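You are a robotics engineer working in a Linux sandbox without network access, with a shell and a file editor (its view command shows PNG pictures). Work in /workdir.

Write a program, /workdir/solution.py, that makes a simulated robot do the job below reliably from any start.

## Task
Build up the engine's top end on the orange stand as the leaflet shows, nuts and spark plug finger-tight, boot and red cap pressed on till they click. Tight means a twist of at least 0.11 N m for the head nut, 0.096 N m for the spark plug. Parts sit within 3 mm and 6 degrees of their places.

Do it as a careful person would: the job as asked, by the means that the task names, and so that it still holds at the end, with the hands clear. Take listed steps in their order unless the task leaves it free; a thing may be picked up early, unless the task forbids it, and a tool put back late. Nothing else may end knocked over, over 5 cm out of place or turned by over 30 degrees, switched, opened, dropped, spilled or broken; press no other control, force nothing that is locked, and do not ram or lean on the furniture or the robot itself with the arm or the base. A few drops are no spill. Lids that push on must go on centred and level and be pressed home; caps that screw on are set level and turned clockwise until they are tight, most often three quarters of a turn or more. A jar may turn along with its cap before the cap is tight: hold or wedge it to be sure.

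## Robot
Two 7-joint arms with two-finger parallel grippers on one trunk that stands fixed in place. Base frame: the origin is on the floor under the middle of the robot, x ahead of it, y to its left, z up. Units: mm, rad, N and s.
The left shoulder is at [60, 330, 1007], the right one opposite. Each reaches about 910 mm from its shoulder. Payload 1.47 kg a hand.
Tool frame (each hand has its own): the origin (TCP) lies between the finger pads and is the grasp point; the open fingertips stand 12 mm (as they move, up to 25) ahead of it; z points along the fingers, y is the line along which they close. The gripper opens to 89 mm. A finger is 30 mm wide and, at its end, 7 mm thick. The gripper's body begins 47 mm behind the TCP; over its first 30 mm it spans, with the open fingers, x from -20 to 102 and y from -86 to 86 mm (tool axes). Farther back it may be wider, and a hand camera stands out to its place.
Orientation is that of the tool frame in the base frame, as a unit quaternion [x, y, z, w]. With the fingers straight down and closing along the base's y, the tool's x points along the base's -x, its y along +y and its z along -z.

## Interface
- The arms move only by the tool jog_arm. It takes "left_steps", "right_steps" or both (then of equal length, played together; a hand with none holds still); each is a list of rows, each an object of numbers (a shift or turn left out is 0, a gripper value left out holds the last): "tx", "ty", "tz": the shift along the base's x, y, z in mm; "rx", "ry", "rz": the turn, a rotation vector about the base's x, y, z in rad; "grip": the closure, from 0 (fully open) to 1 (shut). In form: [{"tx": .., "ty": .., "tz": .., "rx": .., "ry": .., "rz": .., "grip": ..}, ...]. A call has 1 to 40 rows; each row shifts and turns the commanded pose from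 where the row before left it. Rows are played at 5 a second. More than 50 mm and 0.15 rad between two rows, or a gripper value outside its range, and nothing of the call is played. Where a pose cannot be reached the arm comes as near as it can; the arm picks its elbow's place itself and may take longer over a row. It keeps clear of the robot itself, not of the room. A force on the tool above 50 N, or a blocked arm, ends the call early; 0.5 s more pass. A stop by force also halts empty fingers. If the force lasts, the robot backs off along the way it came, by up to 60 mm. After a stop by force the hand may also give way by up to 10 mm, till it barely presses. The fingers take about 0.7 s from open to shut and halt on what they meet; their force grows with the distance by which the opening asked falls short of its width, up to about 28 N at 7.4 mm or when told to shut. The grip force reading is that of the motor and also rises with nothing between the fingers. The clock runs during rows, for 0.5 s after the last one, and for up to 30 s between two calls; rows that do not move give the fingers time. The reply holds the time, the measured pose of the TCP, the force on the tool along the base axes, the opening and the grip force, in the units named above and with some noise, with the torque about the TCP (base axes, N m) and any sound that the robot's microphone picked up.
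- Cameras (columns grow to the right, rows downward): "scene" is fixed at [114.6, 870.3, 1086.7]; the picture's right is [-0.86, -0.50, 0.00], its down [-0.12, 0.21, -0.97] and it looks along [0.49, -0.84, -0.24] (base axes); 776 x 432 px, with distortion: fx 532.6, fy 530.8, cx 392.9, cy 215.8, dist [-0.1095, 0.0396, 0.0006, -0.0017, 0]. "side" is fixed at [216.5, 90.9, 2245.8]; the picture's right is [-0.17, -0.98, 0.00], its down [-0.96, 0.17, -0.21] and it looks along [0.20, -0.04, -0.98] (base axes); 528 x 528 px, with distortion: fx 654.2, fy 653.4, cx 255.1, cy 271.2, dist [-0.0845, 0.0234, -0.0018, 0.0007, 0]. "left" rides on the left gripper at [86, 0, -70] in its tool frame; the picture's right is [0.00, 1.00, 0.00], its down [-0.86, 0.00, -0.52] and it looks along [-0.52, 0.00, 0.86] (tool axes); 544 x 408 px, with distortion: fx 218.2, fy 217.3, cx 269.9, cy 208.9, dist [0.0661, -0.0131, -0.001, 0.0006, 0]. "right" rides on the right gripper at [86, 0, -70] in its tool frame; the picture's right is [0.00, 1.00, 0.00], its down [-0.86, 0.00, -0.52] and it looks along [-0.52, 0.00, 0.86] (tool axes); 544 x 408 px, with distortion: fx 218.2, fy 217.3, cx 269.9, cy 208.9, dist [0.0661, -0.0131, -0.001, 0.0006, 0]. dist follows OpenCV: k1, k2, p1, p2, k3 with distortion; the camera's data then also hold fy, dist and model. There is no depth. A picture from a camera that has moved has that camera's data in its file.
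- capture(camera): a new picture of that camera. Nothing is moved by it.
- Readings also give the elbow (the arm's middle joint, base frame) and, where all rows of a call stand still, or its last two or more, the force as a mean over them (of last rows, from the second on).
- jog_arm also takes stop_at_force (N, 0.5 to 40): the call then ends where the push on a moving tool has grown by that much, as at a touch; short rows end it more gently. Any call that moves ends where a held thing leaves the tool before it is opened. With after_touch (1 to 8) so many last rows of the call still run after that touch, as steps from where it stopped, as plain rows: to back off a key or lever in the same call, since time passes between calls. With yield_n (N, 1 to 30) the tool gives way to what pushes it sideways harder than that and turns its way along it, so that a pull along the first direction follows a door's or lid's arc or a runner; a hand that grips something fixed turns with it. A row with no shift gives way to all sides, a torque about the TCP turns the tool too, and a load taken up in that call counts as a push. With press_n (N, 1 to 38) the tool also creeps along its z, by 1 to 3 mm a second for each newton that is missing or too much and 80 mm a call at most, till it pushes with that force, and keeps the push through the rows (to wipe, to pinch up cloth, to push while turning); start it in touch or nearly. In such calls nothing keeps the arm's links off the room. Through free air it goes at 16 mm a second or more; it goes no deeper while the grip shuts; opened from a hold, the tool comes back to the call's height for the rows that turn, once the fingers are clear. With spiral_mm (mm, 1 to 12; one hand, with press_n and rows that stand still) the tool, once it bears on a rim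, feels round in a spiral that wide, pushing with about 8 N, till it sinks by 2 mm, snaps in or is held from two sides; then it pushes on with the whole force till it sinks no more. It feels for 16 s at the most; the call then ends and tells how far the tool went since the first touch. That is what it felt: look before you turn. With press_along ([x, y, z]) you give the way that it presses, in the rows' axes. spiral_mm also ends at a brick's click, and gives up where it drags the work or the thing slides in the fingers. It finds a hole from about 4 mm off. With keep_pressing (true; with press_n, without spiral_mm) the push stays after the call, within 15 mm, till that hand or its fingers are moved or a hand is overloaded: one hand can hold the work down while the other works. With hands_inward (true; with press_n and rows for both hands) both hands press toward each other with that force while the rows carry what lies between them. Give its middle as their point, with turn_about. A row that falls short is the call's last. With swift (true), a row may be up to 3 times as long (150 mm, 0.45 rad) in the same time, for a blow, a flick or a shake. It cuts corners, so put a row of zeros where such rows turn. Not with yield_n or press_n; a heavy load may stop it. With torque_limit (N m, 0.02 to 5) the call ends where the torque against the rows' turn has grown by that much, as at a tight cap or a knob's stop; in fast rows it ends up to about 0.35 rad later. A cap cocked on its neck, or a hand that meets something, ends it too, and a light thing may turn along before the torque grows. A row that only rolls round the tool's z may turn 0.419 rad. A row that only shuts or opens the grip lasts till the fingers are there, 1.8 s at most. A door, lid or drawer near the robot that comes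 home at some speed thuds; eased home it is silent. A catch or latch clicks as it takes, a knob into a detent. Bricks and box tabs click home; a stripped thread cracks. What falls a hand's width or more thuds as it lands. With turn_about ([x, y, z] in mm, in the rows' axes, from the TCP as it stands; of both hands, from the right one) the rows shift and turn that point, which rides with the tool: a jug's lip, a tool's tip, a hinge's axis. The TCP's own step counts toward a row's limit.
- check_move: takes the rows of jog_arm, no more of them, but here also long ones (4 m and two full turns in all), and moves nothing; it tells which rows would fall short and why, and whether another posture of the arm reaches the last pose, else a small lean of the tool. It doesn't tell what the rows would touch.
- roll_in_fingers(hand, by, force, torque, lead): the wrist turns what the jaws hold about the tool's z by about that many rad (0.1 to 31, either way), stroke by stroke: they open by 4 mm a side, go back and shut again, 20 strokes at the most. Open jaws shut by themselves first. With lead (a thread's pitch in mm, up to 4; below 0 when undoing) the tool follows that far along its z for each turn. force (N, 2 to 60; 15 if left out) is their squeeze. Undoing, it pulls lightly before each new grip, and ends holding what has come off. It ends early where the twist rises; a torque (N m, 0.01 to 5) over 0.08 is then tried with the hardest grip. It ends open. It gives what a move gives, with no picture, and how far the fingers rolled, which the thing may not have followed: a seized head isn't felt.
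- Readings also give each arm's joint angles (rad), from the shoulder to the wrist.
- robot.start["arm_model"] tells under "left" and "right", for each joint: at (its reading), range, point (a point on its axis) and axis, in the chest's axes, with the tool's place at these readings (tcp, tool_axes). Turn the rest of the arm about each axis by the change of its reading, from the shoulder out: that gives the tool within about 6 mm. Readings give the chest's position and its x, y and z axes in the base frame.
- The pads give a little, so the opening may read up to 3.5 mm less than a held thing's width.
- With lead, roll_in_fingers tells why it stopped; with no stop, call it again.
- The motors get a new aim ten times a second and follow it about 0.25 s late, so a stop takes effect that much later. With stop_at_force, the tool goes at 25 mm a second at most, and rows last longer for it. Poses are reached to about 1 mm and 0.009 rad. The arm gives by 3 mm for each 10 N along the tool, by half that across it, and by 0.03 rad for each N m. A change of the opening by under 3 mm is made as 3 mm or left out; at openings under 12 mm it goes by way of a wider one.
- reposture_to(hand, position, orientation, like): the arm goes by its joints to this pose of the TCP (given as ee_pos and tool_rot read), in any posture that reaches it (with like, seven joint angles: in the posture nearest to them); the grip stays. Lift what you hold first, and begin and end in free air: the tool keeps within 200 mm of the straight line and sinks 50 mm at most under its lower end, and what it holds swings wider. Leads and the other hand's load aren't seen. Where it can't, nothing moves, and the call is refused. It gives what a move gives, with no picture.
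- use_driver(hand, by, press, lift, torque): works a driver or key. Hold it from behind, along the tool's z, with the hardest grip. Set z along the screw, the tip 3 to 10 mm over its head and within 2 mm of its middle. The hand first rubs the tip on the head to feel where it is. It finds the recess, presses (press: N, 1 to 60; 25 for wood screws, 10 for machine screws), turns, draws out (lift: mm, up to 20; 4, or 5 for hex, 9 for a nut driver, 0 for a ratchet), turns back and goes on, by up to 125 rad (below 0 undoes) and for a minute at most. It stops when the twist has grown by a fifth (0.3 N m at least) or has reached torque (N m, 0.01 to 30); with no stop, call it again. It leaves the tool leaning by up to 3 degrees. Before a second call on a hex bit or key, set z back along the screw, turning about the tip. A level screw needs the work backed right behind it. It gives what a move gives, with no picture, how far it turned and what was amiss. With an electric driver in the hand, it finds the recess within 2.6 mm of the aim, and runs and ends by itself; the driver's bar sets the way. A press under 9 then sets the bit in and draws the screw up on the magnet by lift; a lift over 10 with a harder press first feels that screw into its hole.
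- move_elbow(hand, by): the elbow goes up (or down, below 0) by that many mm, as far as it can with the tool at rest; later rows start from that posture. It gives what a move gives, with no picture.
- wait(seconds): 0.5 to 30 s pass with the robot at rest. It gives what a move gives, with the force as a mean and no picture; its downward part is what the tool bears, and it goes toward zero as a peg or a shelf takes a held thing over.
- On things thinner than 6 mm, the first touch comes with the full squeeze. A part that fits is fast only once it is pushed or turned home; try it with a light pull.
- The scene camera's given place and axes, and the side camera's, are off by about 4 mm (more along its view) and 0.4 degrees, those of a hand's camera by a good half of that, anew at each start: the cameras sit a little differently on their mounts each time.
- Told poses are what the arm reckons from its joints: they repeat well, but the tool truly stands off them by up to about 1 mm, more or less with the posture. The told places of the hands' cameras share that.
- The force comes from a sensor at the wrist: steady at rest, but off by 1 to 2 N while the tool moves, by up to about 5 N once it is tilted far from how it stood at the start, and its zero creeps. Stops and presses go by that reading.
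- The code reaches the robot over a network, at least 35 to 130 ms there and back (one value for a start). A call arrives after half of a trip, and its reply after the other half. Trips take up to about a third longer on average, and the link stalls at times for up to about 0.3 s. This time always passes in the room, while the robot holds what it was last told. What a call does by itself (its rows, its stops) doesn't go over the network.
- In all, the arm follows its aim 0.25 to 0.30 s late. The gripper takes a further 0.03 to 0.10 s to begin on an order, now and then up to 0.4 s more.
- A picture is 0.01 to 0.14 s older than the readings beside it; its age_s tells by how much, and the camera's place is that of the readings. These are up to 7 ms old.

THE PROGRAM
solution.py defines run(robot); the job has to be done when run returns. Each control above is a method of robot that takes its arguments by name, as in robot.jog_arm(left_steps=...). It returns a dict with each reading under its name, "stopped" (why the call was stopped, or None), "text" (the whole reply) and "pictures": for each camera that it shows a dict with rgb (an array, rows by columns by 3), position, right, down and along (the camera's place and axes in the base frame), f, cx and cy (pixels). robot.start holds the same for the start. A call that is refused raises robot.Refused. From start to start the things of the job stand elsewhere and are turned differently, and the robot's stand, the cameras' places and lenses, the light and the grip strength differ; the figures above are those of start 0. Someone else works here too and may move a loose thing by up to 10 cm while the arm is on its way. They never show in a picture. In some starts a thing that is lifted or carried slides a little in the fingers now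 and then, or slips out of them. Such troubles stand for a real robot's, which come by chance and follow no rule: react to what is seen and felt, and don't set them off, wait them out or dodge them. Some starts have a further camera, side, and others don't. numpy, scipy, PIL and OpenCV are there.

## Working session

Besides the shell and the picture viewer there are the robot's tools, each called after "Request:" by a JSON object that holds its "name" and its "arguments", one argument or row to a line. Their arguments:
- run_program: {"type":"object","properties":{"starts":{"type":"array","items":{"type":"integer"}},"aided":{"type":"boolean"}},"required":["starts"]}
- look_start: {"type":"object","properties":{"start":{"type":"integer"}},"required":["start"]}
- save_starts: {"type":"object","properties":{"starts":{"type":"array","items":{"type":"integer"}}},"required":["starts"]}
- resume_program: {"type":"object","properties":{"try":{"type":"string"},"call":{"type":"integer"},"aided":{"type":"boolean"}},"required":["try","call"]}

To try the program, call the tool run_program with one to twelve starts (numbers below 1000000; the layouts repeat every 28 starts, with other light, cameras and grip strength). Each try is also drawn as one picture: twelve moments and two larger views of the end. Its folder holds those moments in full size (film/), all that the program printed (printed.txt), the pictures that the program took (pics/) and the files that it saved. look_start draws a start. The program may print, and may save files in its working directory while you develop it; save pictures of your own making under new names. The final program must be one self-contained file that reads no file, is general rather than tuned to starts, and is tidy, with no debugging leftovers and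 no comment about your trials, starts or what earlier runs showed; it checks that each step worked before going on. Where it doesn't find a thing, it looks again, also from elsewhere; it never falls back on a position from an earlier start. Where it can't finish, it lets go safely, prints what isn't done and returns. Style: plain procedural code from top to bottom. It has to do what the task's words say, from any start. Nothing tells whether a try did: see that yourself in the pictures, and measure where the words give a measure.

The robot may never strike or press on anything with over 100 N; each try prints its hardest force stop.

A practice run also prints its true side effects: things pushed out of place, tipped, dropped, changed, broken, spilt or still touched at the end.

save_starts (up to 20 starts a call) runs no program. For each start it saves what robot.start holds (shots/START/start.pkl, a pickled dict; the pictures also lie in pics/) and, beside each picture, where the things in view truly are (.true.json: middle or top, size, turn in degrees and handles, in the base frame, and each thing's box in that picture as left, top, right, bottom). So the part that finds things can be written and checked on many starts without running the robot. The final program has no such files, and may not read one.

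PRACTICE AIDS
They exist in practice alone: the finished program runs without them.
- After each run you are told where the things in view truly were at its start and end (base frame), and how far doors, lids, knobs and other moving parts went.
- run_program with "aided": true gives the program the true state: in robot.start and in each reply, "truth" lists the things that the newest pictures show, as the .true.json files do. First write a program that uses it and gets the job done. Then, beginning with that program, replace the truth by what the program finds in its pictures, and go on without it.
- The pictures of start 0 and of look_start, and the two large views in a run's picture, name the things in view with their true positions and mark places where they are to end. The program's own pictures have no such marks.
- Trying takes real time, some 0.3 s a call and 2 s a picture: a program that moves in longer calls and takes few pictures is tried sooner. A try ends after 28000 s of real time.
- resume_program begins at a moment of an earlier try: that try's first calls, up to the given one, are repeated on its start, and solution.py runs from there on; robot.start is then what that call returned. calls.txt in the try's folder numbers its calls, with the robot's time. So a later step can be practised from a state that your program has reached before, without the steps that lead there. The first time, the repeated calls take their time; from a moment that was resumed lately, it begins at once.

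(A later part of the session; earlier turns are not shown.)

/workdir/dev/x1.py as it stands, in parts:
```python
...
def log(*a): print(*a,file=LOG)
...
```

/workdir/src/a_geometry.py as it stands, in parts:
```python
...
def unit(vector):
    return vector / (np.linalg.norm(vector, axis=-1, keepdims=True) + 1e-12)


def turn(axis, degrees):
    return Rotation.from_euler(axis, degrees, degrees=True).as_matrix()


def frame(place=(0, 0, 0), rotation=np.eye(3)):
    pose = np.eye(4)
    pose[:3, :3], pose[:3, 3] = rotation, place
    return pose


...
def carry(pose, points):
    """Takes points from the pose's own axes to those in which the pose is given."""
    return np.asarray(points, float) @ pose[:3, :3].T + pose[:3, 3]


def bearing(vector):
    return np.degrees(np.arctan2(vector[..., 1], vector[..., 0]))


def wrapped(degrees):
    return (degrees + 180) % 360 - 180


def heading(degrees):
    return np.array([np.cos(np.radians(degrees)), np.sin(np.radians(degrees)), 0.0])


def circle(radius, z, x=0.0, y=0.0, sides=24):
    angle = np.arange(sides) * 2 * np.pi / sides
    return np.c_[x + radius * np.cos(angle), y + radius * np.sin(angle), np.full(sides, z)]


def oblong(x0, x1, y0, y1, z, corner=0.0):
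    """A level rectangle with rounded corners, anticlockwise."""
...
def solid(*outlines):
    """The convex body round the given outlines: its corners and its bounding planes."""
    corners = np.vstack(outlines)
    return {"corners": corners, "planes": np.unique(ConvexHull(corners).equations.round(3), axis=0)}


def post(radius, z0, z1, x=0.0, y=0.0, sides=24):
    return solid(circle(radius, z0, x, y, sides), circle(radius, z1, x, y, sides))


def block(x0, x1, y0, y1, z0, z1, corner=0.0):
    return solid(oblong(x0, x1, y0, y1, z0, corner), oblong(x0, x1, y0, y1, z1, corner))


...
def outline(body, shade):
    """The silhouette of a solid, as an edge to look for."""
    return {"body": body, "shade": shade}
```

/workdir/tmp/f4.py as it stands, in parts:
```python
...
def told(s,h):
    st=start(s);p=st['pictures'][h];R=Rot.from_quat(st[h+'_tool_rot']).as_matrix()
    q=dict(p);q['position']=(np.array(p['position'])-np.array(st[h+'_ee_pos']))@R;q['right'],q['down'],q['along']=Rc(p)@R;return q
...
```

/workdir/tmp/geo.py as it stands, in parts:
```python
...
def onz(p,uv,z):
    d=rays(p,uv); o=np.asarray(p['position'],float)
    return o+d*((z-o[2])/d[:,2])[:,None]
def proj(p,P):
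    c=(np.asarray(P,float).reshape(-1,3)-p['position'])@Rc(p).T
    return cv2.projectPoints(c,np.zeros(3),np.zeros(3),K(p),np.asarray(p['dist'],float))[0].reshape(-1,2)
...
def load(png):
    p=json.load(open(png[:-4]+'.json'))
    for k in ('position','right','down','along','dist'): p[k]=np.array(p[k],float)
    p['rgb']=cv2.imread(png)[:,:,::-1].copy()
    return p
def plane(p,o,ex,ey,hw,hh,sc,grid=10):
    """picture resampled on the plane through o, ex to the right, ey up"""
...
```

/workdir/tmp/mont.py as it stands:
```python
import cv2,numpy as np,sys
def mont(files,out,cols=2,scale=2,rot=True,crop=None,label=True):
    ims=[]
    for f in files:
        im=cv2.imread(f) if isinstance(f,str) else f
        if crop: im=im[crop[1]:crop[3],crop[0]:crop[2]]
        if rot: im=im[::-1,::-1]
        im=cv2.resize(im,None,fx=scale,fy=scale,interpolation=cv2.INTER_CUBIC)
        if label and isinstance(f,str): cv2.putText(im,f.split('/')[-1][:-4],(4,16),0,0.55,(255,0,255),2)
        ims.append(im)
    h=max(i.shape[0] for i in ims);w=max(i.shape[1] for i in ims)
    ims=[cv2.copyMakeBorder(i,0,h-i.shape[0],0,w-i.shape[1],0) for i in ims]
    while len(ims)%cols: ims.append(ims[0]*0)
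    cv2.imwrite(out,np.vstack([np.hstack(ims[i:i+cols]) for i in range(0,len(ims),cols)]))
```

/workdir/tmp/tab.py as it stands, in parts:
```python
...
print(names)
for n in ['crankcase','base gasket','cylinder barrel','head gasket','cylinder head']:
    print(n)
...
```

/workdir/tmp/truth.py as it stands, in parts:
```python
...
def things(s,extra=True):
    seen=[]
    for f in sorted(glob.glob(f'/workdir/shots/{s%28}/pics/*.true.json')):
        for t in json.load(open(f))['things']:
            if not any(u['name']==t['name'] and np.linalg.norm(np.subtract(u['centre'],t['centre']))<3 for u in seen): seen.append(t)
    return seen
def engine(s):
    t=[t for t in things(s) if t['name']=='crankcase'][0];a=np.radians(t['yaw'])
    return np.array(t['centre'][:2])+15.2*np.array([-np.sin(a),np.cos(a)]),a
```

```bash
cd /workdir; cat > src/b_vision.py <<'EOF'
# ---------------------------------------------------------------- pictures

WOOD, BENCH = np.array([0.16, 0.25]), np.array([-0.23, -0.14])  # log(R/G), log(G/B) against grey


def ramp(values, low, high):
    return np.clip((values - low) / (high - low), 0, 1)


def log_colours(rgb):
    """Log brightness, log(R/G) and log(G/B) of each pixel."""
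    logs = np.log(cv2.GaussianBlur(rgb.astype(np.float32), (0, 0), 0.6) + 8)
    return np.dstack([logs.mean(2), logs[..., 0] - logs[..., 1], logs[..., 1] - logs[..., 2]])


def colour_cast(rgb):
    """A camera's brightness and cast, from the bench top in one of its pictures."""
    colours = log_colours(rgb)[:240].reshape(-1, 3)
    bench = colours[colours[:, 1] + colours[:, 2] < np.percentile(colours[:, 1] + colours[:, 2], 5) + 0.12]
    return np.median(bench, axis=0) - np.r_[-0.18, BENCH]


def shades(rgb, cast):
    """Maps from 0 to 1 of how much each pixel looks like each kind of surface."""
    light, red, yellow = np.moveaxis(log_colours(rgb) - cast, 2, 0)
    off_wood = np.hypot(red - WOOD[0], yellow - WOOD[1])
    off_bench = np.hypot(red - BENCH[0], yellow - BENCH[1])
    maps = {
        "warm": ramp(red, 0.2, 0.5),
        "red": np.minimum(ramp(red - yellow, 0.3, 0.6), ramp(-yellow, -0.3, -0.15)),
        "copper": np.minimum(ramp(red, 0.22, 0.42), ramp(yellow, 0.15, 0.3)),
        "green": np.minimum(ramp(-red, 0, 0.5), ramp(yellow, -0.05, 0.25)),
        "brass": np.minimum(ramp(yellow, 0.3, 0.62), ramp(yellow - red, 0.15, 0.4)),
        "grey": 1 - ramp(np.abs(red + yellow), 0.05, 0.35),
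        "black": 1 - ramp(np.exp(light), 0.25, 0.7),
        "light": ramp(np.exp(light), 0.2, 1.2),
        "wood": 1 - ramp(off_wood, 0.08, 0.2),
        "bench": 1 - ramp(off_bench, 0.08, 0.2),
        "any": cv2.GaussianBlur(rgb.astype(np.float32), (0, 0), 0.6) / np.exp(cast[0]) * 1.5,
    }
    return {name: values.astype(np.float32) for name, values in maps.items()}


def told_eye(picture):
    axes = np.array([picture["right"], picture["down"], picture["along"]], float).T
    return frame(picture["position"], Rotation.from_matrix(axes).as_matrix())


def make_view(picture, eye, cast, own=()):
    """A picture with its camera's pose and the robot's own parts that stand in it."""
    return {"eye": eye, "focal": np.array([picture["f"], picture["fy"]]),
            "centre": np.array([picture["cx"], picture["cy"]]), "dist": picture["dist"],
            "size": picture["rgb"].shape[1::-1], "shades": shades(picture["rgb"], cast), "own": list(own)}


def pixels(view, points):
    local = (points - view["eye"][:3, 3]) @ view["eye"][:3, :3]
    x, y = np.moveaxis(local[..., :2] / np.maximum(local[..., 2:], 1), -1, 0)
    k1, k2, p1, p2, k3 = view["dist"]
    r2 = np.minimum(x * x + y * y, 3)
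    gain = 1 + r2 * (k1 + r2 * (k2 + r2 * k3))
    bent = np.stack([x * gain + 2 * p1 * x * y + p2 * (r2 + 2 * x * x),
                     y * gain + 2 * p2 * x * y + p1 * (r2 + 2 * y * y)], axis=-1)
    return bent * view["focal"] + view["centre"]


def in_picture(view, spots, margin=3):
    width, height = view["size"]
    return ((spots > margin) & (spots < [width - margin, height - 30 - margin])).all(-1)


def sample(image, spots):
    spots = np.clip(spots, -9, 4000).astype(np.float32)
    return cv2.remap(image, spots[..., 0], spots[..., 1], cv2.INTER_LINEAR, borderMode=cv2.BORDER_REPLICATE)


def hidden(view, points, things):
    """Which points lie behind a solid of these things, as the camera sees them."""
    eye = view["eye"][:3, 3]
    rays = points - eye
    rays = rays - 3 * unit(rays)
    behind = np.zeros(len(points), bool)
    for thing in things:
        pose = thing["pose"]
        start, ways = (eye - pose[:3, 3]) @ pose[:3, :3], rays @ pose[:3, :3]
        for body in thing["model"]["solids"]:
            gaps = body["planes"][:, :3] @ start + body["planes"][:, 3]
            rates = ways @ body["planes"][:, :3].T + 1e-9
            reach = -gaps / rates
            enters = np.where(rates < 0, reach, 0).max(1)
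            behind |= np.maximum(enters, 0) < np.where(rates > 0, reach, 1).min(1, initial=1)
    return behind


def edge_points(view, model, pose, others):
    """Points on the model's edges that the view shows, with their direction and shade."""
    eye = carry(np.linalg.inv(pose), view["eye"][:3, 3])
    points, ways, names = [], [], []
    for edge in model["edges"]:
        if "body" in edge:
            corners = edge["body"]["corners"]
            spots = pixels(view, carry(pose, corners)).astype(np.float32)
            start = corners[cv2.convexHull(spots, clockwise=True, returnPoints=False).ravel()]
            end = np.roll(start, -1, axis=0)
        else:
            start, end = edge["from"], edge["to"]
            wall_shows = (np.cross(end - start, UP) * (eye - start)).sum(1) > 0
            drop = np.outer(wall_shows, UP) * edge["depth"]
            start, end = start - drop, end - drop
        lengths = np.linalg.norm(pixels(view, carry(pose, end)) - pixels(view, carry(pose, start)), axis=1)
        lengths = np.minimum(lengths, 600) + 1e-6
        count = int(np.clip(lengths.sum() / 2.5, 8, 70))
        along = (np.arange(count) + 0.5) / count * lengths.sum()
        index = np.searchsorted(np.cumsum(lengths), along)
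        share = 1 - (np.cumsum(lengths)[index] - along) / lengths[index]
        points.append(start[index] + share[:, None] * (end - start)[index])
        ways.append(unit(end - start)[index])
        names += [edge["shade"]] * count
    points, ways, names = np.vstack(points), np.vstack(ways), np.array(names)
    placed = carry(pose, points)
    shown = in_picture(view, pixels(view, placed))
    blockers = [{"model": model, "pose": pose}] + view["own"] + list(others)
    shown[shown] = ~hidden(view, placed[shown], blockers)
    return points[shown], ways[shown], names[shown], len(points)


def edge_offsets(view, spots, normals, names, span):
    """How far outward from each spot the picture's edge lies (px), and how clear it is."""
    steps = np.arange(-span - 1.5, span + 1.6, 0.5)
    lines = spots[:, None] + steps[:, None] * normals[:, None]
    falls = np.zeros((len(spots), len(steps) - 4))
    for name in set(names):
        values = sample(view["shades"][name], lines[names == name])
        fall = values[:, :-4] - values[:, 4:]
        falls[names == name] = np.abs(fall).max(2) if name == "any" else fall
    steps, rows = steps[2:-2], np.arange(len(spots))
    best = 1 + (falls * np.exp(-0.5 * (steps / span) ** 2))[:, 1:-1].argmax(1)
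    before, at, after = (falls[rows, best + i] for i in (-1, 0, 1))
    between = np.clip((before - after) / np.minimum(2 * (before - 2 * at + after), -1e-6), -1, 1)
    return steps[best] + 0.5 * between, ramp(at, 0.03, 0.25)


def fit(model, guess, views, spread, others=(), spans=(6, 4, 3, 2, 2)):
    """Moves a model from the guessed pose onto its edges in the views.

    spread says how far off the guess may be: mm along and degrees about the base's axes.
    Returns the pose, the share of its edges that was found, and the share that was in sight.
    """
    firmness = 1 / np.r_[spread[:3], np.radians(spread[3:]), 0.4] ** 2
    middle = carry(guess, model["middle"])
    change, pose, score, in_sight = np.zeros(7), guess, 0.0, 0.0
    for round_, span in enumerate(spans):
        if round_ % 2 == 0:
            edges = [edge_points(view, model, pose, others) for view in views]
            in_sight = max(len(points) / total for points, _, _, total in edges)
        matrix, pull, found = np.diag(firmness), -firmness * change, []
        for view, (points, ways, names, _) in zip(views, edges):
            if len(points) < 6:
                continue
            placed = carry(pose, points)
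            spots = pixels(view, placed)
            slopes = np.stack([pixels(view, placed + axis) - spots for axis in np.eye(3)], axis=-1)
            tangents = unit(np.einsum("nij,nj->ni", slopes, ways @ pose[:3, :3].T))
            normals = np.c_[-tangents[:, 1], tangents[:, 0]]
            offsets, clear = edge_offsets(view, spots, normals, names, span)
            offsets -= change[6]
            shift = np.einsum("ni,nij->nj", normals, slopes)
            rows = np.c_[shift, np.cross(placed - middle - change[:3], shift), np.ones(len(spots))]
            weights = clear / (1 + (offsets / (0.35 * span)) ** 2) ** 2 * 4 / span
            matrix += rows.T @ (rows * weights[:, None])
            pull += rows.T @ (offsets * weights)
            found.append(clear * np.exp(-0.5 * (offsets / 0.8) ** 2))
        if not found:
            return guess, 0.0, 0.0
        change += np.linalg.solve(matrix, pull)
        rotation = Rotation.from_rotvec(change[3:6]).as_matrix() @ guess[:3, :3]
        pose = frame(middle + change[:3] - rotation @ model["middle"], rotation)
        score = float(np.concatenate(found).mean())
    return pose, score, in_sight


def true_mount(pictures, told, opening):
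    """Where a hand camera truly sits in its tool's frame, from the open fingers in its pictures."""
    lines = np.array([[(15.5, -53.0, -9), (15.5, -53.0, -25)], [(15.5, -52.1, 8), (15.5, -52.1, -3)],
                      [(15.5, -48, 9.65), (15.5, -50.5, 9.65)], [(-10, -44.4, 9.6), (11, -44.4, 9.6)],
                      [(-13.8, -44.4, -22), (-13.8, -44.4, 6)]]) + [0, 44.4 - opening / 2, 0]
    lines = np.vstack([lines, lines[:, ::-1] * [1, -1, 1]])
    fingers = {"solids": [], "middle": told[:3, 3],
               "edges": [{"from": line[:1], "to": line[1:], "shade": "finger", "depth": 0} for line in lines]}
    blurred = np.mean([picture["rgb"] for picture in pictures], axis=0)
    view = make_view(dict(pictures[0], rgb=blurred), told, np.array([5.0, 0, 0]))
    view["shades"]["finger"] = -view["shades"]["any"].mean(2)
    pose, score, _ = fit(fingers, np.eye(4), [view], [3, 3, 3, 0.06, 0.06, 0.1], spans=(14, 10, 6, 3, 2, 2))
    return np.linalg.inv(pose) @ told if score > 0.5 else told

EOF
cat > tmp/crop.py <<'EOF'
import sys;sys.path.insert(0,'tmp')
from geo import *;import glob
from mont import mont
def crops(pats,X,half,n=4,out=200):
    o=[]
    for pat in pats:
      for f in glob.glob(pat):
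        p=json.load(open(f[:-4]+'.json'));d=np.linalg.norm(np.subtract(p['position'],X))
        if np.dot(np.subtract(X,p['position']),p['along'])<30: continue
        p['position']=np.array(p['position']);uv=proj(p,[X])[0]
        if 20<uv[0]<520 and 20<uv[1]<330: o.append((d,f,uv))
    o.sort(key=lambda a:a[0]);R=[]
    for d,f,uv in o[:n]:
        r=int(half*218/d);im=cv2.getRectSubPix(cv2.imread(f),(2*r,2*r),tuple(map(float,uv)));im=cv2.resize(im,(out,out),interpolation=cv2.INTER_CUBIC)
        im=(255*(im/255.)**.75).astype(np.uint8);cv2.putText(im,f.split('/')[1][:3]+'/'+f.split('/')[-1][:3]+' %d'%d,(2,12),0,.4,(255,0,255),1);R.append(im)
    return R
EOF
grep -h "T " runs/00[789]_start*/log.txt runs/010_start0/log.txt | awk '{k=$2" "$3; if(!(k in s)){s[k]=1;print}}'; ls runs/0{04,05,07,08,09,10,11}_*/pics/*.png | wc -l; grep -il "plug" runs/012_start0/*.txt; cat runs/012_start0/printed.txt | head
```

```text
SHORT [-1.2 -0.1 -3.4] [0.576, 0.867, -0.632, 1.038, 0.475, 1.37, 0.028] 42.7 [710.8 171.6 915.9] F [-0.3, 0.1, -0.8] M [-0.03, -0.04, 0.0] op 88.6 0.0 
SHORT [-0.1  0.5 23.6] [0.693, 0.394, -0.681, 2.269, 0.452, 0.606, -0.328] 39.7 [ 519.9 -329.5  773.6] F [-0.1, -0.3, 0.4] M [0.04, -0.02, 0.0] op 80.0 0.1 stopped in row 10 (right hand): the force on the tool changed by as much as was asked; the commanded pose now lies on the row's line, as far along as the tool got
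SHORT [-0.5  0.3 20.1] [0.681, 0.403, -0.665, 2.264, 0.44, 0.604, -0.312] 47.1 [ 519.5 -329.7  770.1] F [-0.7, -0.1, 0.6] M [0.06, -0.1, 0.01] op 60.0 0.5 stopped in row 13 (right hand): the force on the tool changed by as much as was asked; the commanded pose now lies on the row's line, as far along as the tool got
SHORT [-0.4  0.3 23.2] [0.675, 0.391, -0.661, 2.265, 0.422, 0.607, -0.3] 53.9 [ 519.6 -329.7  773.2] F [-0.5, -0.1, 0.4] M [0.01, -0.01, 0.01] op 40.0 0.1 stopped in row 11 (right hand): the force on the tool changed by as much as was asked; the commanded pose now lies on the row's line, as far along as the tool got
SHORT [-0.3  1.  24.2] [0.661, 0.384, -0.649, 2.265, 0.415, 0.607, -0.3] 60.7 [ 519.7 -329.   774.2] F [-0.4, -0.3, 0.3] M [0.05, -0.04, 0.01] op 20.0 0.1 stopped in row 10 (right hand): the force on the tool changed by as much as was asked; the commanded pose now lies on the row's line, as far along as the tool got
SHORT [ 0.2  0.8 24. ] [0.658, 0.382, -0.642, 2.269, 0.4, 0.599, -0.284] 67.4 [ 520.2 -329.2  774. ] F [-0.3, -0.4, 0.3] M [0.06, -0.06, 0.01] op 9.9 0.1 stopped in row 10 (right hand): the force on the tool changed by as much as was asked; the commanded pose now lies on the row's line, as far along as the tool got
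SHORT [ 0.5  0.7 23.2] [0.639, 0.382, -0.625, 2.265, 0.401, 0.602, -0.29] 74.8 [ 520.5 -329.3  773.2] F [-0.4, -0.3, 0.3] M [0.03, -0.07, 0.01] op 0.0 22.4 stopped in row 11 (right hand): the force on the tool changed by as much as was asked; the commanded pose now lies on the row's line, as far along as the tool got
SHORT [-4.1 -3.6  0. ] [0.991, 0.393, -0.431, 1.632, 0.061, 1.016, 0.674] 33.5 [561.3  -8.8 958.6] F [0.0, -0.2, 0.0] M [0.02, 0.01, 0.0] op 62.4 0.1 
SHORT [  -1.6    0.1 -103.2] [0.531, 0.49, -0.346, 1.712, 0.194, 0.97, -1.464] 12.9 [623.7 193.8 865.2] F [-0.3, 0.4, -0.6] M [-0.06, -0.04, -0.01] op 0.0 23.1 stopped in row 2 (left hand): the held thing left the tool; the commanded pose is now the measured one
SHORT [ -0.6   0.  -17.3] [0.719, 0.66, -0.241, 1.171, 0.152, 1.326, -0.977] 29.7 [604.8 -17.6 952.8] F [-0.5, -0.5, 0.7] M [0.06, -0.04, -0.01] op 45.4 0.0 
SHORT [-2.82 11.07 -0.3 ] [0.606, 1.038, -0.206, 0.457, 0.173, 1.653, -0.951] 43.9 [646.7 -33.5 969.7] F [-0.4, 0.2, 0.0] M [-0.03, -0.07, -0.01] op 11.9 27.9 left hand out of reach, approached as far as the arm can: row 11 (row 11: the arm is stretched; short by 12.0 mm and 0.0 rad)
SHORT [  1.4   3.4 -36.1] [0.581, 1.098, -0.068, 0.403, 0.056, 1.642, -0.911] 54.9 [648.1 -43.6 948.9] F [-0.4, 0.2, -0.1] M [-0.03, -0.06, 0.0] op 29.9 0.1 left hand out of reach, approached as far as the arm can: row 3 (row 3: the arm is stretched; short by 37.0 mm and 0.0 rad)
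SHORT [-4.4 -2.7  0.3] [0.368, 1.072, 0.356, 0.379, -0.312, 1.616, -0.021] 81.5 [702.1  27.3 986.8] F [-0.3, 0.2, 0.2] M [-0.03, -0.04, -0.01] op 29.5 0.1 
SHORT [-28.3  169.35  68.65] [0.628, 0.696, 0.091, 1.183, -0.349, 2.313, -2.847] 20.7 [421.7 129.4 988.7] F [-0.6, 0.1, 0.1] M [-0.03, -0.05, -0.05] op 34.3 0.1 left hand out of reach, approached as far as the arm can: row 1 (row 1: the arm would meet the other arm; short by 17.0 mm and 0.14 rad)
SHORT [ -0.3   52.61 -52.31] [1.648, -0.344, -1.121, 2.3, 0.597, 0.682, -1.497] 26.4 [ 449.9  -21.8 1003.5] F [-0.2, -0.2, 0.1] M [0.01, -0.01, -0.01] op 34.8 0.0 right hand out of reach, approached as far as the arm can: row 1 (row 1: the arm would meet the other arm; short by 7.0 mm and 0.0 rad) | heard: thud, thud, thud, thud
SHORT [-149.63   74.32   36.8 ] [0.55, 1.065, -0.072, 0.403, -0.028, 2.459, -2.306] 31.6 [493.2  93.4 988.8] F [-0.3, 0.3, -0.1] M [-0.03, -0.02, 0.02] op 0.0 19.4 left hand out of reach, approached as far as the arm can: row 1 (row 1: the arm is stretched; short by 9.0 mm and 0.07 rad)
SHORT [-137.93   68.62   32.2 ] [0.529, 1.07, -0.073, 0.382, 0.019, 2.414, -2.178] 32.7 [504.9  87.7 984.2] F [-0.6, 0.4, -0.1] M [-0.04, -0.06, 0.0] op 0.0 19.4 left hand out of reach, approached as far as the arm can: row 2 (row 2: the arm is stretched; short by 18.0 mm and 0.122 rad)
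   T crankcase [579.0, -8.0, 823.0] -84.0 0 [740.0, 907.0]
   T crankcase [577.0, -7.0, 823.0] -85.0 0 [740.0, 907.0]
   T hollow dowel [787.0, 122.0, 757.0] -153.0 0 [749.0, 765.0]
   T base gasket [593.0, -6.0, 916.0] -84.0 0 [915.0, 917.0]
   T cylinder barrel [595.0, -12.0, 947.0] -84.0 0 [917.0, 978.0]
   T crankcase [578.0, -8.0, 823.0] -84.0 0 [740.0, 907.0]
   T head nut [489.0, -161.0, 755.0] 118.0 90 [749.0, 762.0]
   T cylinder head [593.0, -6.0, 928.0] -86.0 0 [914.0, 941.0]
   T copper washer [627.0, -35.0, 892.0] -90.0 0 [891.0, 893.0]
   T spark plug [593.0, -6.0, 927.0] -2.0 0 [897.0, 957.0]
306
```

```bash
cd /workdir; grep -n "plug\|boot" runs/010_start0/solution.py runs/011_start0/solution.py runs/009_start*/solution.py | head -12; cat > tmp/v1.py <<'EOF'
import sys;sys.path.insert(0,'tmp')
from crop import *
P=[load(f) for f in sorted(glob.glob('runs/012_start0/pics/0*left.png'))]
cv2.imwrite('tmp/a.png',plane(P[4],[600,220,755],[0,-1,0],[1,0,0],150,70,2.5,50))
EOF
python tmp/v1.py
```

```text
runs/010_start0/solution.py:103:    move(L,p+[0,0,960],R);grip(L,28,None);fine(L,p+[0,0,800],R);cap(L);move(L,p+[0,0,776],R,step=5,stop_at_force=4,tag='plug');grip(L,0);cap(L);rel(L,[0,0,220])
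runs/010_start0/solution.py:106:    down(L,930,2,2);jog(L,[row()]*2,'spiral',press_n=4,spiral_mm=4,press_along=[0,0,-1]);cap(L);tr('spark plug');grip(L,28);rel(L,[0,0,60]);cap(L);cap('scene');tr('spark plug')
runs/011_start0/solution.py:73:        r=upd(robot.roll_in_fingers(hand=L,by=31,force=15,torque=0.13,lead=1.0));show(L,r,'roll');tr('spark plug');log(time.time()-t0)
runs/011_start0/solution.py:77:    move(L,p+[0,0,1000],tool(40));move(L,p+[0,0,960],R);grip(L,30,None);fine(L,p+[0,0,800],R);cap(L);move(L,p+[0,0,778],R,step=5,stop_at_force=4,tag='boot');grip(L,0);cap(L);rel(L,[0,0,240])
runs/011_start0/solution.py:80:    down(L,930,2,2);cap(L);jog(L,[row()]*2,'spiral',press_n=6,spiral_mm=4,press_along=[0,0,-1]);cap(L);tr('plug boot')
runs/011_start0/solution.py:82:    grip(L,30);rel(L,[0,0,60]);cap(L);cap('scene');tr('plug boot','spark plug');log(time.time()-t0)
```

View /workdir/tmp/a.png

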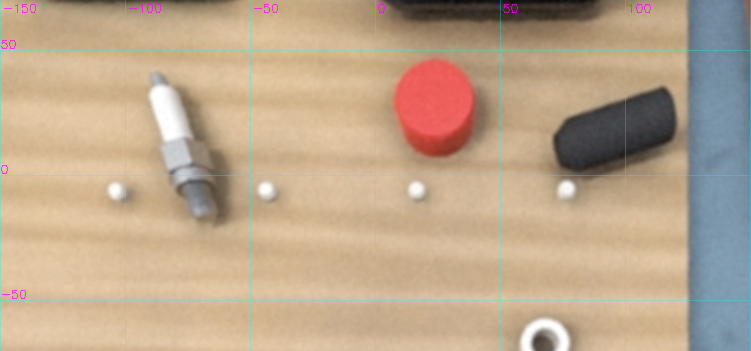

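```bash
cd /workdir; cat > tmp/v1.py <<'EOF'
import sys;sys.path.insert(0,'tmp')
from crop import *
pats=['runs/00[45789]_start*/pics/*t.png','runs/01[01]_start0/pics/*t.png']
R=[]
for X,h in(([611,298,757],38),([618,124,758],32),([653,-388,755],22),([489,-161,755],22),([542,400,748],16),([600,-180,758],16)):
    r=crops(pats,X,h,3,230);R+=r+[r[0]*0]*(3-len(r))
cv2.imwrite('tmp/a.png',np.vstack([np.hstack(R[i:i+6]) for i in range(0,18,6)]))
EOF
python tmp/v1.py
```

```text
(no output)
```

View /workdir/tmp/a.png

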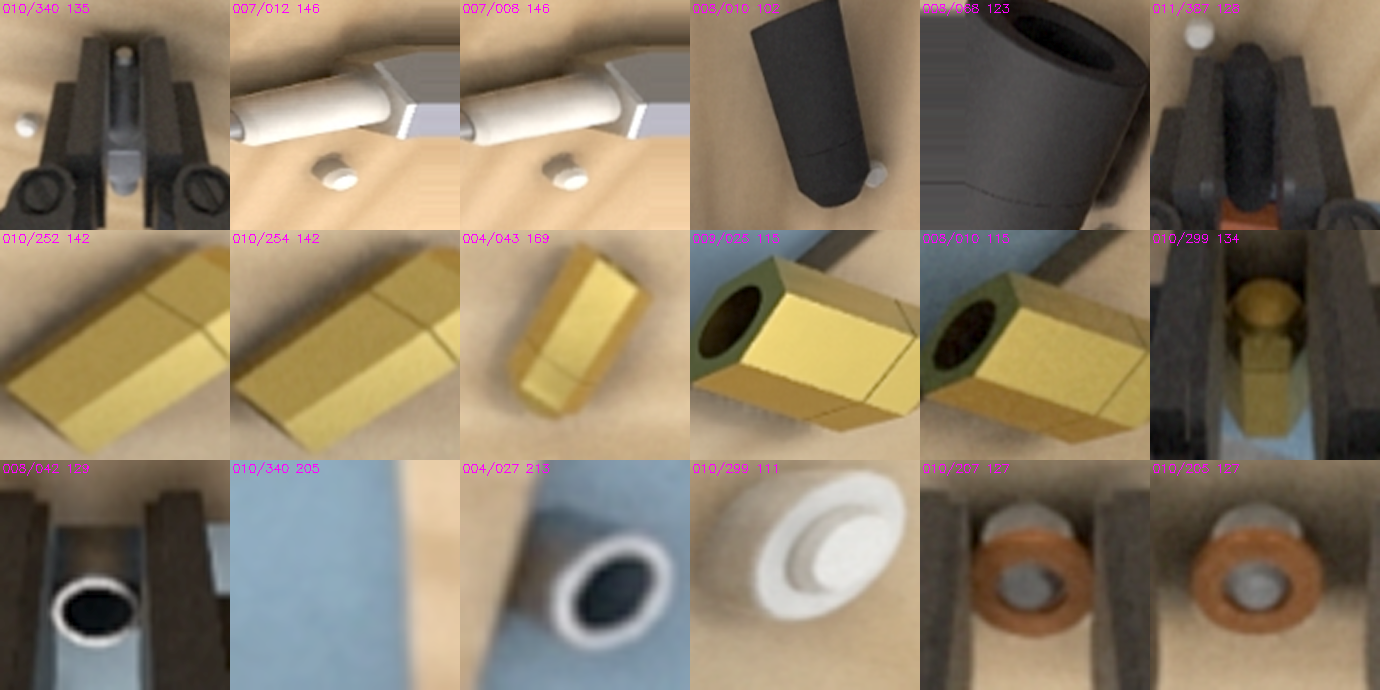

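```bash
cd /workdir; cat > src/c_models.py <<'EOF'
# ---------------------------------------------------------------- models
# A part's own frame: the origin is the middle of its underside as it is fitted, z is up.

STUDS = [(32, -32), (-32, 32), (32, 32), (-32, -32)]  # the first two take the dowels
BOARD = 9.0         # heights over the bench
DECK = 76.0
STUD_TOP = 167.0
NECK_TOP = 75.0
NECK = (0, -73)
GASKET = 1.4        # thicknesses
BARREL = 60.0
HEAD_PLATE = 14.0
HEAD = 26.0


def model(solids, edges=()):
    corners = np.vstack([body["corners"] for body in solids])
    middle = np.array([0, 0, (corners[:, 2].min() + corners[:, 2].max()) / 2])
    return {"solids": solids, "edges": list(edges), "middle": middle, "corners": corners}


def sideways(radius, x0, x1, z):
    """A cylinder along x."""
    return solid(*[circle(radius, x, sides=16)[:, [2, 0, 1]] + [0, 0, z] for x in (x0, x1)])


def engine_model():
    studs = [post(4, DECK, STUD_TOP, x, y, 12) for x, y in STUDS]
    solids = [block(-75, 75, -92, 62, 0, 9), block(-43, 43, -43, 43, 9, DECK, 8), post(23.5, DECK, 117),
              block(-24, 24, -92, -42, 9, 63), post(13, 63, NECK_TOP, *NECK),
              sideways(30, -54, 54, 42), sideways(6, -68, 68, 42)] + studs
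    edges = [rim(oblong(-75, 75, -92, 62, 9), "warm", 9), rim(circle(23.5, 117), "any"),
             rim(oblong(-43, 43, -43, 43, DECK, 8), "any")] + [outline(stud, "any") for stud in studs]
    return model(solids, edges)


def gasket_model(shade):
    holes = [circle(26.5, GASKET)] + [circle(6.5, GASKET, x, y) for x, y in STUDS]
    return model([block(-43, 43, -43, 43, 0, GASKET, 10)],
                 [rim(oblong(-43, 43, -43, 43, GASKET, 10), shade, GASKET)]
                 + [rim(hole, shade, GASKET, hole=True) for hole in holes])


def barrel_model():
    port = sideways(11, 40, 58, 30)
    holes = [circle(23.75, BARREL)] + [circle(radius, BARREL, *stud)
                                       for radius, stud in zip((6.2, 6.2, 4.5, 4.5), STUDS)]
    return model([block(-43, 43, -43, 43, 0, BARREL, 10), block(-46, 46, -46, 46, 8, 53, 12), port],
                 [rim(oblong(-43, 43, -43, 43, BARREL, 10), "light"), outline(port, "grey")]
                 + [rim(hole, "light", hole=True) for hole in holes])


def head_model():
    plate = block(-47, 47, -47, 47, 0, HEAD_PLATE, 14)
    fins = [(x, 45) for x in (-19, -9.5, 0, 9.5, 19)] + [(x, 18) for x in (-37.5, -28.3, 28.3, 37.5)]
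    solids = [plate, post(13, HEAD_PLATE, HEAD)] + [block(x - 1.6, x + 1.6, -y, y, HEAD_PLATE, HEAD) for x, y in fins]
    holes = [circle(5.2, HEAD)] + [circle(4.5, HEAD_PLATE, x, y) for x, y in STUDS]
    edges = [outline(plate, "grey")] + [rim(hole, "light", hole=True) for hole in holes]
    edges += [rim(oblong(x - 1.6, x + 1.6, -y, y, HEAD), "light") for x, y in fins if abs(x) > 15]
    return model(solids, edges)


def round_model(profile, shade, bore=0.0):
    """A convex turned part from its (radius, height) pairs, with a bore that opens at the bottom."""
    body = solid(*[circle(radius, z, sides=sides) for radius, z, sides in profile])
    return model([body], [outline(body, shade)] + ([rim(circle(bore, 0), "light")] if bore else []))


def dowel_model():
    body = post(6, 0, 16)
    return model([body], [outline(body, "any"), rim(circle(4.5, 16), "light", hole=True),
                          rim(circle(4.5, 0), "light")])


def washer_model():
    return model([post(8.5, 0, 2)], [rim(circle(8.5, 2), "warm", 2), rim(circle(4.5, 2), "warm", hole=True)])


def plug_model():
    thread, steel = post(5, 0, 12), solid(circle(8, 12), circle(9.2, 19, sides=6), circle(9.2, 31, sides=6))
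    ceramic, terminal = post(5.3, 31, 54), post(3, 54, 60)
    return model([thread, steel, ceramic, terminal],
                 [outline(thread, "grey"), outline(steel, "grey"), outline(ceramic, "grey")])


MODELS = {
    "engine": engine_model(),
    "barrel": barrel_model(),
    "head": head_model(),
    "base gasket": gasket_model("green"),
    "head gasket": gasket_model("warm"),
    "cap": round_model([(15.5, 0, 24), (15.5, 15.5, 24)], "warm"),
    "boot": round_model([(9.75, 0, 24), (9.75, 37, 24), (5.5, 44, 24)], "black"),
    "nut": round_model([(7.5, 0, 6), (7.5, 23, 6), (5, 26, 12), (2.5, 27.5, 12)], "brass", 4.2),
    "plug": plug_model(),
    "washer": washer_model(),
    "dowel": dowel_model(),
}


def fingertip(opening):
    """How far ahead of the TCP the fingertips stand."""
    return 12 + 55 * (np.sqrt(1 - ((opening / 2 - 8.98) / 55) ** 2) - 0.7644)


def finger_solids(opening):
    half, tip = opening / 2, fingertip(opening)
    solids = [block(-15.5, 15.5, half, half + 7.5, tip - 40, tip),
              block(-15.5, 15.5, half, half + 13, tip - 40, tip - 9),
              solid(oblong(-15.5, 15.5, half, half + 20, tip - 38), oblong(-15.5, 15.5, 15, half + 40, tip - 60),
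                    oblong(-15.5, 15.5, 15, half + 40, tip - 78))]
    return solids + [solid(body["corners"] * [1, -1, 1]) for body in solids]


HAND_SOLIDS = [solid(oblong(-22, 22, -50, 50, -47), oblong(-30, 30, -50, 50, -80), oblong(-30, 30, -50, 50, -140)),
               post(46, -300, -135, sides=12), block(-56, -28, -25, 25, -127, -83),
               block(66, 106, -20, 20, -92, -50), solid(oblong(70, 95, -8, 8, -80), oblong(25, 45, -8, 8, -130))]

EOF
cat > src/d_find.py <<'EOF'
# ---------------------------------------------------------------- finding things

# kind: how many, the shade of its patch in a picture, that patch's height, and its least and greatest length
WANTED = {
    "barrel": (1, "bright grey", 69, 65, 125),
    "head": (1, "grey", 28, 75, 135),
    "base gasket": (1, "green", 16, 60, 115),
    "head gasket": (1, "copper", 14, 60, 115),
    "cap": (1, "red", 16, 22, 55),
    "boot": (1, "black", 16, 18, 70),
    "nut": (4, "brass", 12, 12, 65),
    "plug": (1, "grey", 15, 15, 80),
    "washer": (4, "copper", 18, 10, 26),
    "dowel": (4, "grey", 18, 4, 32),
}
LYING_RADIUS = {"boot": 9.75, "nut": 6.5, "plug": 8.0, "dowel": 6.0}


def thing(kind, pose, shape=None, score=1.0):
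    return {"kind": kind, "pose": pose, "model": shape or MODELS[kind], "score": score}


def middle_of(item):
    return carry(item["pose"], item["model"]["middle"])


def footprint(view, items, grow=0):
    """The pixels that these things cover."""
    mask = np.zeros(view["size"][::-1], np.uint8)
    for item in items:
        for body in item["model"]["solids"]:
            corners = carry(item["pose"], body["corners"])
            if ((corners - view["eye"][:3, 3]) @ view["eye"][:3, 2]).min() > 5:
                spots = np.clip(pixels(view, corners), -2000, 2000)
                cv2.fillConvexPoly(mask, cv2.convexHull(np.round(spots).astype(np.int32)), 1)
    return cv2.dilate(mask, np.ones((2 * grow + 1, 2 * grow + 1), np.uint8)) > 0


def on_level(view, spots, z):
    """Where the rays through these pixels meet a level plane."""
    lens = np.array([[view["focal"][0], 0, view["centre"][0]], [0, view["focal"][1], view["centre"][1]], [0, 0, 1]])
    flat = cv2.undistortPoints(spots.reshape(-1, 1, 2).astype(float), lens, np.array(view["dist"], float))[:, 0]
    rays = np.c_[flat, np.ones(len(flat))] @ view["eye"][:3, :3].T
    eye = view["eye"][:3, 3]
    return eye + rays * ((z - eye[2]) / np.minimum(rays[:, 2], -0.05))[:, None]


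def patches(view, shade, z, known, closing=1):
    """The patches of a shade that no known thing explains: middle, length, width and direction on a level."""
    maps = view["shades"]
    mask = (np.minimum(maps["grey"], 1 - maps["black"]) if shade == "bright grey" else maps[shade]) > 0.5
    mask &= ~footprint(view, view["own"] + known, 1)
    mask[-30:] = False
    mask = cv2.morphologyEx(mask.astype(np.uint8), cv2.MORPH_CLOSE, np.ones((closing, closing), np.uint8))
    mask = cv2.morphologyEx(mask, cv2.MORPH_OPEN, np.ones((3, 3), np.uint8))
    found = []
    for contour in cv2.findContours(mask, cv2.RETR_EXTERNAL, cv2.CHAIN_APPROX_NONE)[0]:
        (x, y), (length, width), angle = cv2.minAreaRect(on_level(view, contour, z)[:, :2].astype(np.float32))
        if width > length:
            length, width, angle = width, length, angle + 90
        place = np.array([x, y, z])
        found.append({"place": place, "length": length, "width": width, "angle": angle,
                      "range": np.linalg.norm(place - view["eye"][:3, 3]), "view": view})
    return found


def ground(world, place):
    """The height of the board or the bench under a place."""
    for board in world["boards"]:
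        local = carry(np.linalg.inv(board["pose"]), place)
        if (np.abs(local[:2]) < board["model"]["corners"][:, :2].max(0)).all():
            return world["bench"] + BOARD
    return world["bench"]


def standing(kind, place, z, angle=0.0):
    return frame([place[0], place[1], z], turn("z", angle))


def lying(kind, place, z, angle):
    rotation = turn("z", angle) @ turn("y", 90) @ turn("z", 30)
    return frame(np.r_[place[:2], z + LYING_RADIUS[kind]] - rotation @ MODELS[kind]["middle"], rotation)


def guesses(world, kind, patch):
    """The poses that a patch could stand for, each with how far off it may be."""
    place, angle = patch["place"], patch["angle"]
    floor = ground(world, place)
    upright, loose = [8, 8, 1.5, 0.5, 0.5, 1], [8, 8, 3, 10, 10, 15]
    if kind in ("barrel", "head"):
        return [(standing(kind, place, floor, angle + turned), [10, 10, 3, 5, 5, 10])
                for turned in range(0, 360 if kind == "barrel" else 180, 90)]
    if kind.endswith("gasket"):
        return [(standing(kind, place, place[2], angle), [10, 10, 6, 8, 8, 10])]
    if kind == "washer":
        return [(standing(kind, place, floor + lift), [6, 6, 1.5, 3, 3, 1]) for lift in (8, 0)]
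    result = [(standing(kind, place, floor), upright)]
    if kind == "dowel":
        result += [(lying(kind, place, floor, angle + turned), loose) for turned in (0, 45, 90, 135)]
    elif kind != "cap":
        spare = abs(patch["length"] - 2 * MODELS[kind]["middle"][2]) / 2
        for along in (0,) if spare < 6 else (-spare, 0, spare):
            result += [(lying(kind, place + along * heading(angle), floor, angle + turned), loose)
                       for turned in (0, 180)]
    return result


def views_of(views, place, most=4):
    """The nearest views that have this place in their picture."""
    place = np.asarray(place, float)[None]
    seeing = [view for view in views
              if in_picture(view, pixels(view, place))[0] and not hidden(view, place, view["own"])[0]]
    return sorted(seeing, key=lambda view: np.linalg.norm(view["eye"][:3, 3] - place))[:most]


def neighbours(items, place, within=170):
    return [item for item in items if np.linalg.norm((middle_of(item) - place)[:2]) < within]


def detect(world, kind, views, known, count):
    """Up to so many things of a kind in the views, the surest first."""
    _, shade, height, shortest, longest = WANTED[kind]
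    seeds = [patch for view in views
             for patch in patches(view, shade, world["bench"] + height, known, 5 if shortest > 50 else 1)
             if shortest < patch["length"] < longest and patch["range"] < 430]
    found, tried = [], []
    for patch in sorted(seeds, key=lambda patch: patch["range"]):
        place = patch["place"]
        if sum(np.linalg.norm(place - other) < 10 for other in tried) >= 2:
            continue
        if any(np.linalg.norm((middle_of(item) - place)[:2]) < 9 and item["score"] > 0.7 for item in found):
            continue
        tried.append(place)
        seeing, near = views_of(views, place, 3) or [patch["view"]], neighbours(known, place)
        for guess, spread in guesses(world, kind, patch):
            pose, score, in_sight = fit(MODELS[kind], guess, seeing, spread, near)
            if in_sight > 0.3:
                found.append(thing(kind, pose, score=score))
    kept = []
    for item in sorted(found, key=lambda item: -item["score"]):
        apart = all(np.linalg.norm(middle_of(item) - middle_of(other)) > 11 for other in kept)
        if apart and len(kept) < count and item["score"] > LEAST_SCORE:
            kept.append(item)
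    return kept


LEAST_SCORE = 0.2


def find_engine(views, bench):
    """The engine's pose from its orange plate, or None."""
    shape, best = MODELS["engine"], (None, 0.25)
    for view in views:
        plate = (view["shades"]["warm"] > 0.9) & (view["shades"]["red"] < 0.95)
        spots = np.argwhere(plate)[::3, ::-1]
        points = on_level(view, spots, bench + BOARD)[:, :2].astype(np.float32) if len(spots) else []
        for _ in range(2):
            if len(points) < 50:
                break
            crowd = (np.linalg.norm(points[::10, None] - points[None], axis=2) < 130).sum(1)
            near = np.linalg.norm(points - points[::10][crowd.argmax()], axis=1) < 175
            (x, y), _, angle = cv2.minAreaRect(points[near])
            points = points[~near]
            for turned in range(0, 360, 90):
                rotation = turn("z", angle + turned)
                guess = frame([x, y, bench] + rotation @ [0, 15, 0], rotation)
                pose, score, _ = fit(shape, guess, views, [15, 15, 2, 0.2, 0.2, 8], spans=(14, 10, 6, 4, 3, 2, 2))
                if score > best[1]:
                    best = pose, score
    return best


def top_map(views, shade, z, low, high, known):
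    """A shade on a level plane, 1 mm a cell, as most of the views that see each cell have it."""
    grid = np.dstack(np.meshgrid(np.arange(low[0], high[0], 4.0), np.arange(low[1], high[1], 4.0), [z], indexing="ij"))
    size = (4 * grid.shape[1], 4 * grid.shape[0])
    total, weight = np.zeros(size[::-1], np.float32), np.zeros(size[::-1], np.float32)
    for view in views:
        spots = cv2.resize(pixels(view, grid + [1.5, 1.5, 0]).astype(np.float32), size)
        free = ~footprint(view, view["own"] + known, 1)
        seen = in_picture(view, spots) * sample(free.astype(np.float32), spots)
        total += seen * sample(view["shades"][shade], spots)
        weight += seen
    return total / np.maximum(weight, 0.5), weight > 0.5


def find_boards(views, engine):
    """The wooden boards beside the engine."""
    place = engine["pose"][:3, 3]
    low, high = place[:2] - [400, 620], place[:2] + [320, 620]
    wood, _ = top_map(views, "wood", place[2] + BOARD, low, high, [engine])
    mask = cv2.morphologyEx((wood > 0.5).astype(np.uint8), cv2.MORPH_OPEN, np.ones((9, 9), np.uint8))
    boards = []
    for contour in cv2.findContours(mask, cv2.RETR_EXTERNAL, cv2.CHAIN_APPROX_NONE)[0]:
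        (x, y), (length, width), angle = cv2.minAreaRect((contour[:, 0, ::-1] + low).astype(np.float32))
        if min(length, width) > 100:
            shape = model([block(-length / 2 - 1, length / 2 + 1, -width / 2 - 1, width / 2 + 1, 0, BOARD)])
            boards.append(thing("board", frame([x, y, place[2]], turn("z", angle)), shape))
    return boards

EOF
cat > tmp/lib.py <<'EOF'
import sys,glob,json,pickle,time
sys.path.insert(0,'/workdir/tmp')
for _f in sorted(glob.glob('/workdir/src/[a-z]_*.py')): exec(compile(open(_f).read(),_f,'exec'))
import geo,truth as TR
np.set_printoptions(precision=2,suppress=True,linewidth=200)
def toolpose(st,h): return frame(st[h+'_ee_pos'],Rotation.from_quat(st[h+'_tool_rot']).as_matrix())
def survey_views(s,pat='runs/012_start%d/pics/0*%s.png'):
    st=geo.start(s);V=[]
    for h in HANDS:
        P=[geo.load(f) for f in sorted(glob.glob('/workdir/'+pat%(s,h)))]
        told=np.linalg.inv(toolpose(st,h))@told_eye(st['pictures'][h])
        m=true_mount(P,told,88.8);cast=np.median([colour_cast(p['rgb']) for p in P[1:]],0)
        for p in P[1:]:
            tool=told_eye(p)@np.linalg.inv(told)
            v=make_view(p,tool@m,cast,[thing('hand',tool,model(finger_solids(88.8)))]);v['rgb']=p['rgb'];v['fix']=np.linalg.inv(told)@m;V.append(v)
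    return V
def draw(view,items,scale=1,box=None,others=()):
    im=view['rgb'][:,:,::-1];o=np.zeros(2)
    if box is not None:
        c,r=box;im=cv2.getRectSubPix(np.ascontiguousarray(im),(2*r+1,2*r+1),(float(c[0]),float(c[1])));o=np.array(c)-r
    im=cv2.resize(im,None,fx=scale,fy=scale,interpolation=cv2.INTER_CUBIC);im=(255*(im/255.)**.8).astype(np.uint8)
    for it in items:
        if not it['model']['edges']: 
            for b in it['model']['solids']: cv2.polylines(im,[cv2.convexHull(((pixels(view,carry(it['pose'],b['corners']))-o+.5)*scale-.5).round().astype(np.int32))],True,(255,255,0),1)
            continue
        p=edge_points(view,it['model'],it['pose'],others)[0]
        for u in (pixels(view,carry(it['pose'],p))-o+.5)*scale-.5: cv2.circle(im,tuple(u.round().astype(int).tolist()),1 if scale>2.5 else 0,(255,0,255),-1)
    return im
def closeup(view,it,half,out=260,others=()):
    m=middle_of(it);r=int(half*218/np.linalg.norm(m-view['eye'][:3,3]))
    im=draw(view,[it],out/(2*r+1),(pixels(view,m[None])[0],r),others);return cv2.resize(im,(out,out))
def sheet(ims,cols,f='/workdir/tmp/a.png'):
    ims=list(ims)
    while len(ims)%cols: ims.append(ims[0]*0)
    cv2.imwrite(f,np.vstack([np.hstack(ims[i:i+cols]) for i in range(0,len(ims),cols)]))
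NAMES={'barrel':'cylinder barrel','head':'cylinder head','base gasket':'base gasket','head gasket':'head gasket','nut':'head nut','washer':'copper washer','dowel':'hollow dowel','plug':'spark plug','boot':'plug boot','cap':'filler cap'}
EOF
cat > tmp/t1.py <<'EOF'
from lib import *
for s in map(int,sys.argv[1:]):
    t0=time.time();V=survey_views(s);print('start',s,V[0]['fix'][:3,3],V[-1]['fix'][:3,3],round(time.time()-t0,1))
    pose,sc=find_engine(V[4:6],740);e,a=TR.engine(s)
    print(' engine',pose[:3,3]-np.r_[e,740],wrapped(bearing(pose[:3,0])-np.degrees(a)).round(1),round(sc,2),round(time.time()-t0,1))
    E=thing('engine',pose);W={'bench':740,'boards':find_boards(V,E)}
    for b in W['boards']: print(' board',b['pose'][:2,3]-e,b['model']['corners'].max(0)[:2]*2,bearing(b['pose'][:3,0]).round(1))
    known=[E];T=TR.things(s)
    for k,w in WANTED.items():
        F=detect(W,k,V,known,w[0]+2);o=[]
        for it in F:
            m=middle_of(it)+(it['pose'][:3,0]*6 if k=='barrel' else 0);c=[t for t in T if t['name']==NAMES[k]];t=min(c,key=lambda t:np.linalg.norm(t['centre']-m)) if c else None
            tilt=np.degrees(np.arccos(it['pose'][2,2]));d=m-t['centre'] if t else m
            az=bearing(it['pose'][:3,2]) if k in LYING_RADIUS else bearing(it['pose'][:3,0])
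            o.append('%.2f'%it['score']+(' %s t%d/%d a%d'%(d.round(1),tilt,t['tilt'],wrapped(az-t['yaw'])) if t and np.linalg.norm(d)<12 else ' @%s t%d'%(m.round(),tilt)))
        print('  ',k,' | '.join(o),'  %.1fs'%(time.time()-t0));known+=F[:w[0]]
    pickle.dump((W,known),open(f'/workdir/tmp/w{s}.pkl','wb'))
EOF
cd tmp; python t1.py 0 5
```

```text
start 0 [ 0.51 -1.94  0.88] [ 0.2  -0.44  2.6 ] 0.8
 engine [ 0.86 -0.27  2.  ] 0.1 0.66 1.3
 board [-37.64 251.23] [303. 299.] 90.0
 board [ -36.6  -266.91] [301.13 303.11] 3.4
   barrel 0.87 [ 0.7 11.8  1.6] t0/0 a-179   3.2s
   head 0.59 [0.5 0.  0.3] t0/0 a-179 | 0.24 [-11.7   0.3   0.3] t0/0 a178   3.9s
   base gasket 0.82 [ 0.8 -0.   0.2] t0/0 a-179   4.0s
   head gasket 0.68 [0.6 0.5 1. ] t11/12 a89   4.1s
   cap 0.88 @[626. 194. 757.] t0   4.2s
   boot 0.87 @[615. 126. 760.] t89 | 0.51 @[698. 119. 759.] t102 | 0.47 @[665. 156. 760.] t95   5.8s
   nut 0.84 @[ 713. -272.  757.] t90 | 0.77 [ 0.2 -0.2  2.1] t89/90 a-91 | 0.62 [0.1 2.  2.2] t87/90 a86 | 0.54 [1.2 0.6 1.6] t87/90 a-89 | 0.25 @[736. 524. 746.] t95 | 0.20 @[807. 416. 748.] t83   6.2s
   plug 0.43 @[614. 296. 759.] t92 | 0.35 @[721. 126. 757.] t89 | 0.28 @[632. 301. 758.] t84   7.6s
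   washer 0.87 [0.7 0.  1. ] t1/0 a86 | 0.86 [ 0.4 -0.2  0.9] t0/0 a87 | 0.77 [ 1.1 -0.5  0.8] t1/0 a86 | 0.71 [1.  1.1 1.1] t0/0 a86   7.8s
   dowel 0.66 @[533. 152. 755.] t0 | 0.48 [ 0.2 -2.   0.6] t0/0 a-134 | 0.47 [ 0.5  0.2 -0.9] t94/0 a-82 | 0.46 @[589.  48. 747.] t0 | 0.45 [1.3 0.9 1.5] t90/0 a153 | 0.35 @[716. 121. 757.] t0   10.8s
start 5 [ 1.47  0.62 -1.68] [-1.29 -1.23 -1.62] 0.7
 engine [1.74 1.67 2.28] 0.4 0.63 1.3
 board [ 54.74 250.67] [302. 300.] 90.0
 board [  54.24 -273.33] [300. 301.] 90.0
   barrel 0.75 [0.2 1.3 1.3] t7/8 a0   2.8s
   head 0.51 [ 0.2  0.6 -0.7] t0/0 a0   3.3s
   base gasket 0.86 [-0.3  1.6  1.2] t0/0 a90   3.4s
   head gasket 0.68 [-0.1  0.6  0.3] t11/11 a90   3.4s
   cap 0.90 @[725. 366. 757.] t0   3.5s
   boot 0.88 @[730. 212. 759.] t90 | 0.54 @[648. 501. 752.] t82 | 0.49 @[640. 503. 762.] t0   4.5s
   nut 0.85 @[ 670. -282.  756.] t89 | 0.82 [-0.2  0.1  1.2] t90/90 a-88 | 0.71 [ 1.2 -0.1  2.4] t86/90 a-88 | 0.51 [ 1.5  0.8 -3.7] t83/59 a93   4.7s
   plug 0.45 @[605. 259. 757.] t86 | 0.23 @[633. 253. 778.] t0 | 0.21 @[741. 195. 756.] t84   5.6s
   washer 0.68 [0.2 0.5 0.5] t0/0 a89 | 0.67 [-0.1  0.4  1.1] t1/0 a90 | 0.67 [0.2 0.2 0.6] t1/0 a90 | 0.63 [0.1 0.3 0.8] t0/0 a89   5.9s
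   dowel 0.53 @[633. 253. 756.] t0 | 0.45 [-0.   0.2 -0.9] t0/0 a101 | 0.45 [ 0.7 -1.5 -2.7] t86/0 a-96 | 0.40 @[597. -41. 749.] t83 | 0.40 [ 0.2 -0.3  0.5] t0/0 a-151 | 0.39 @[878. 565. 748.] t0   9.8s
```

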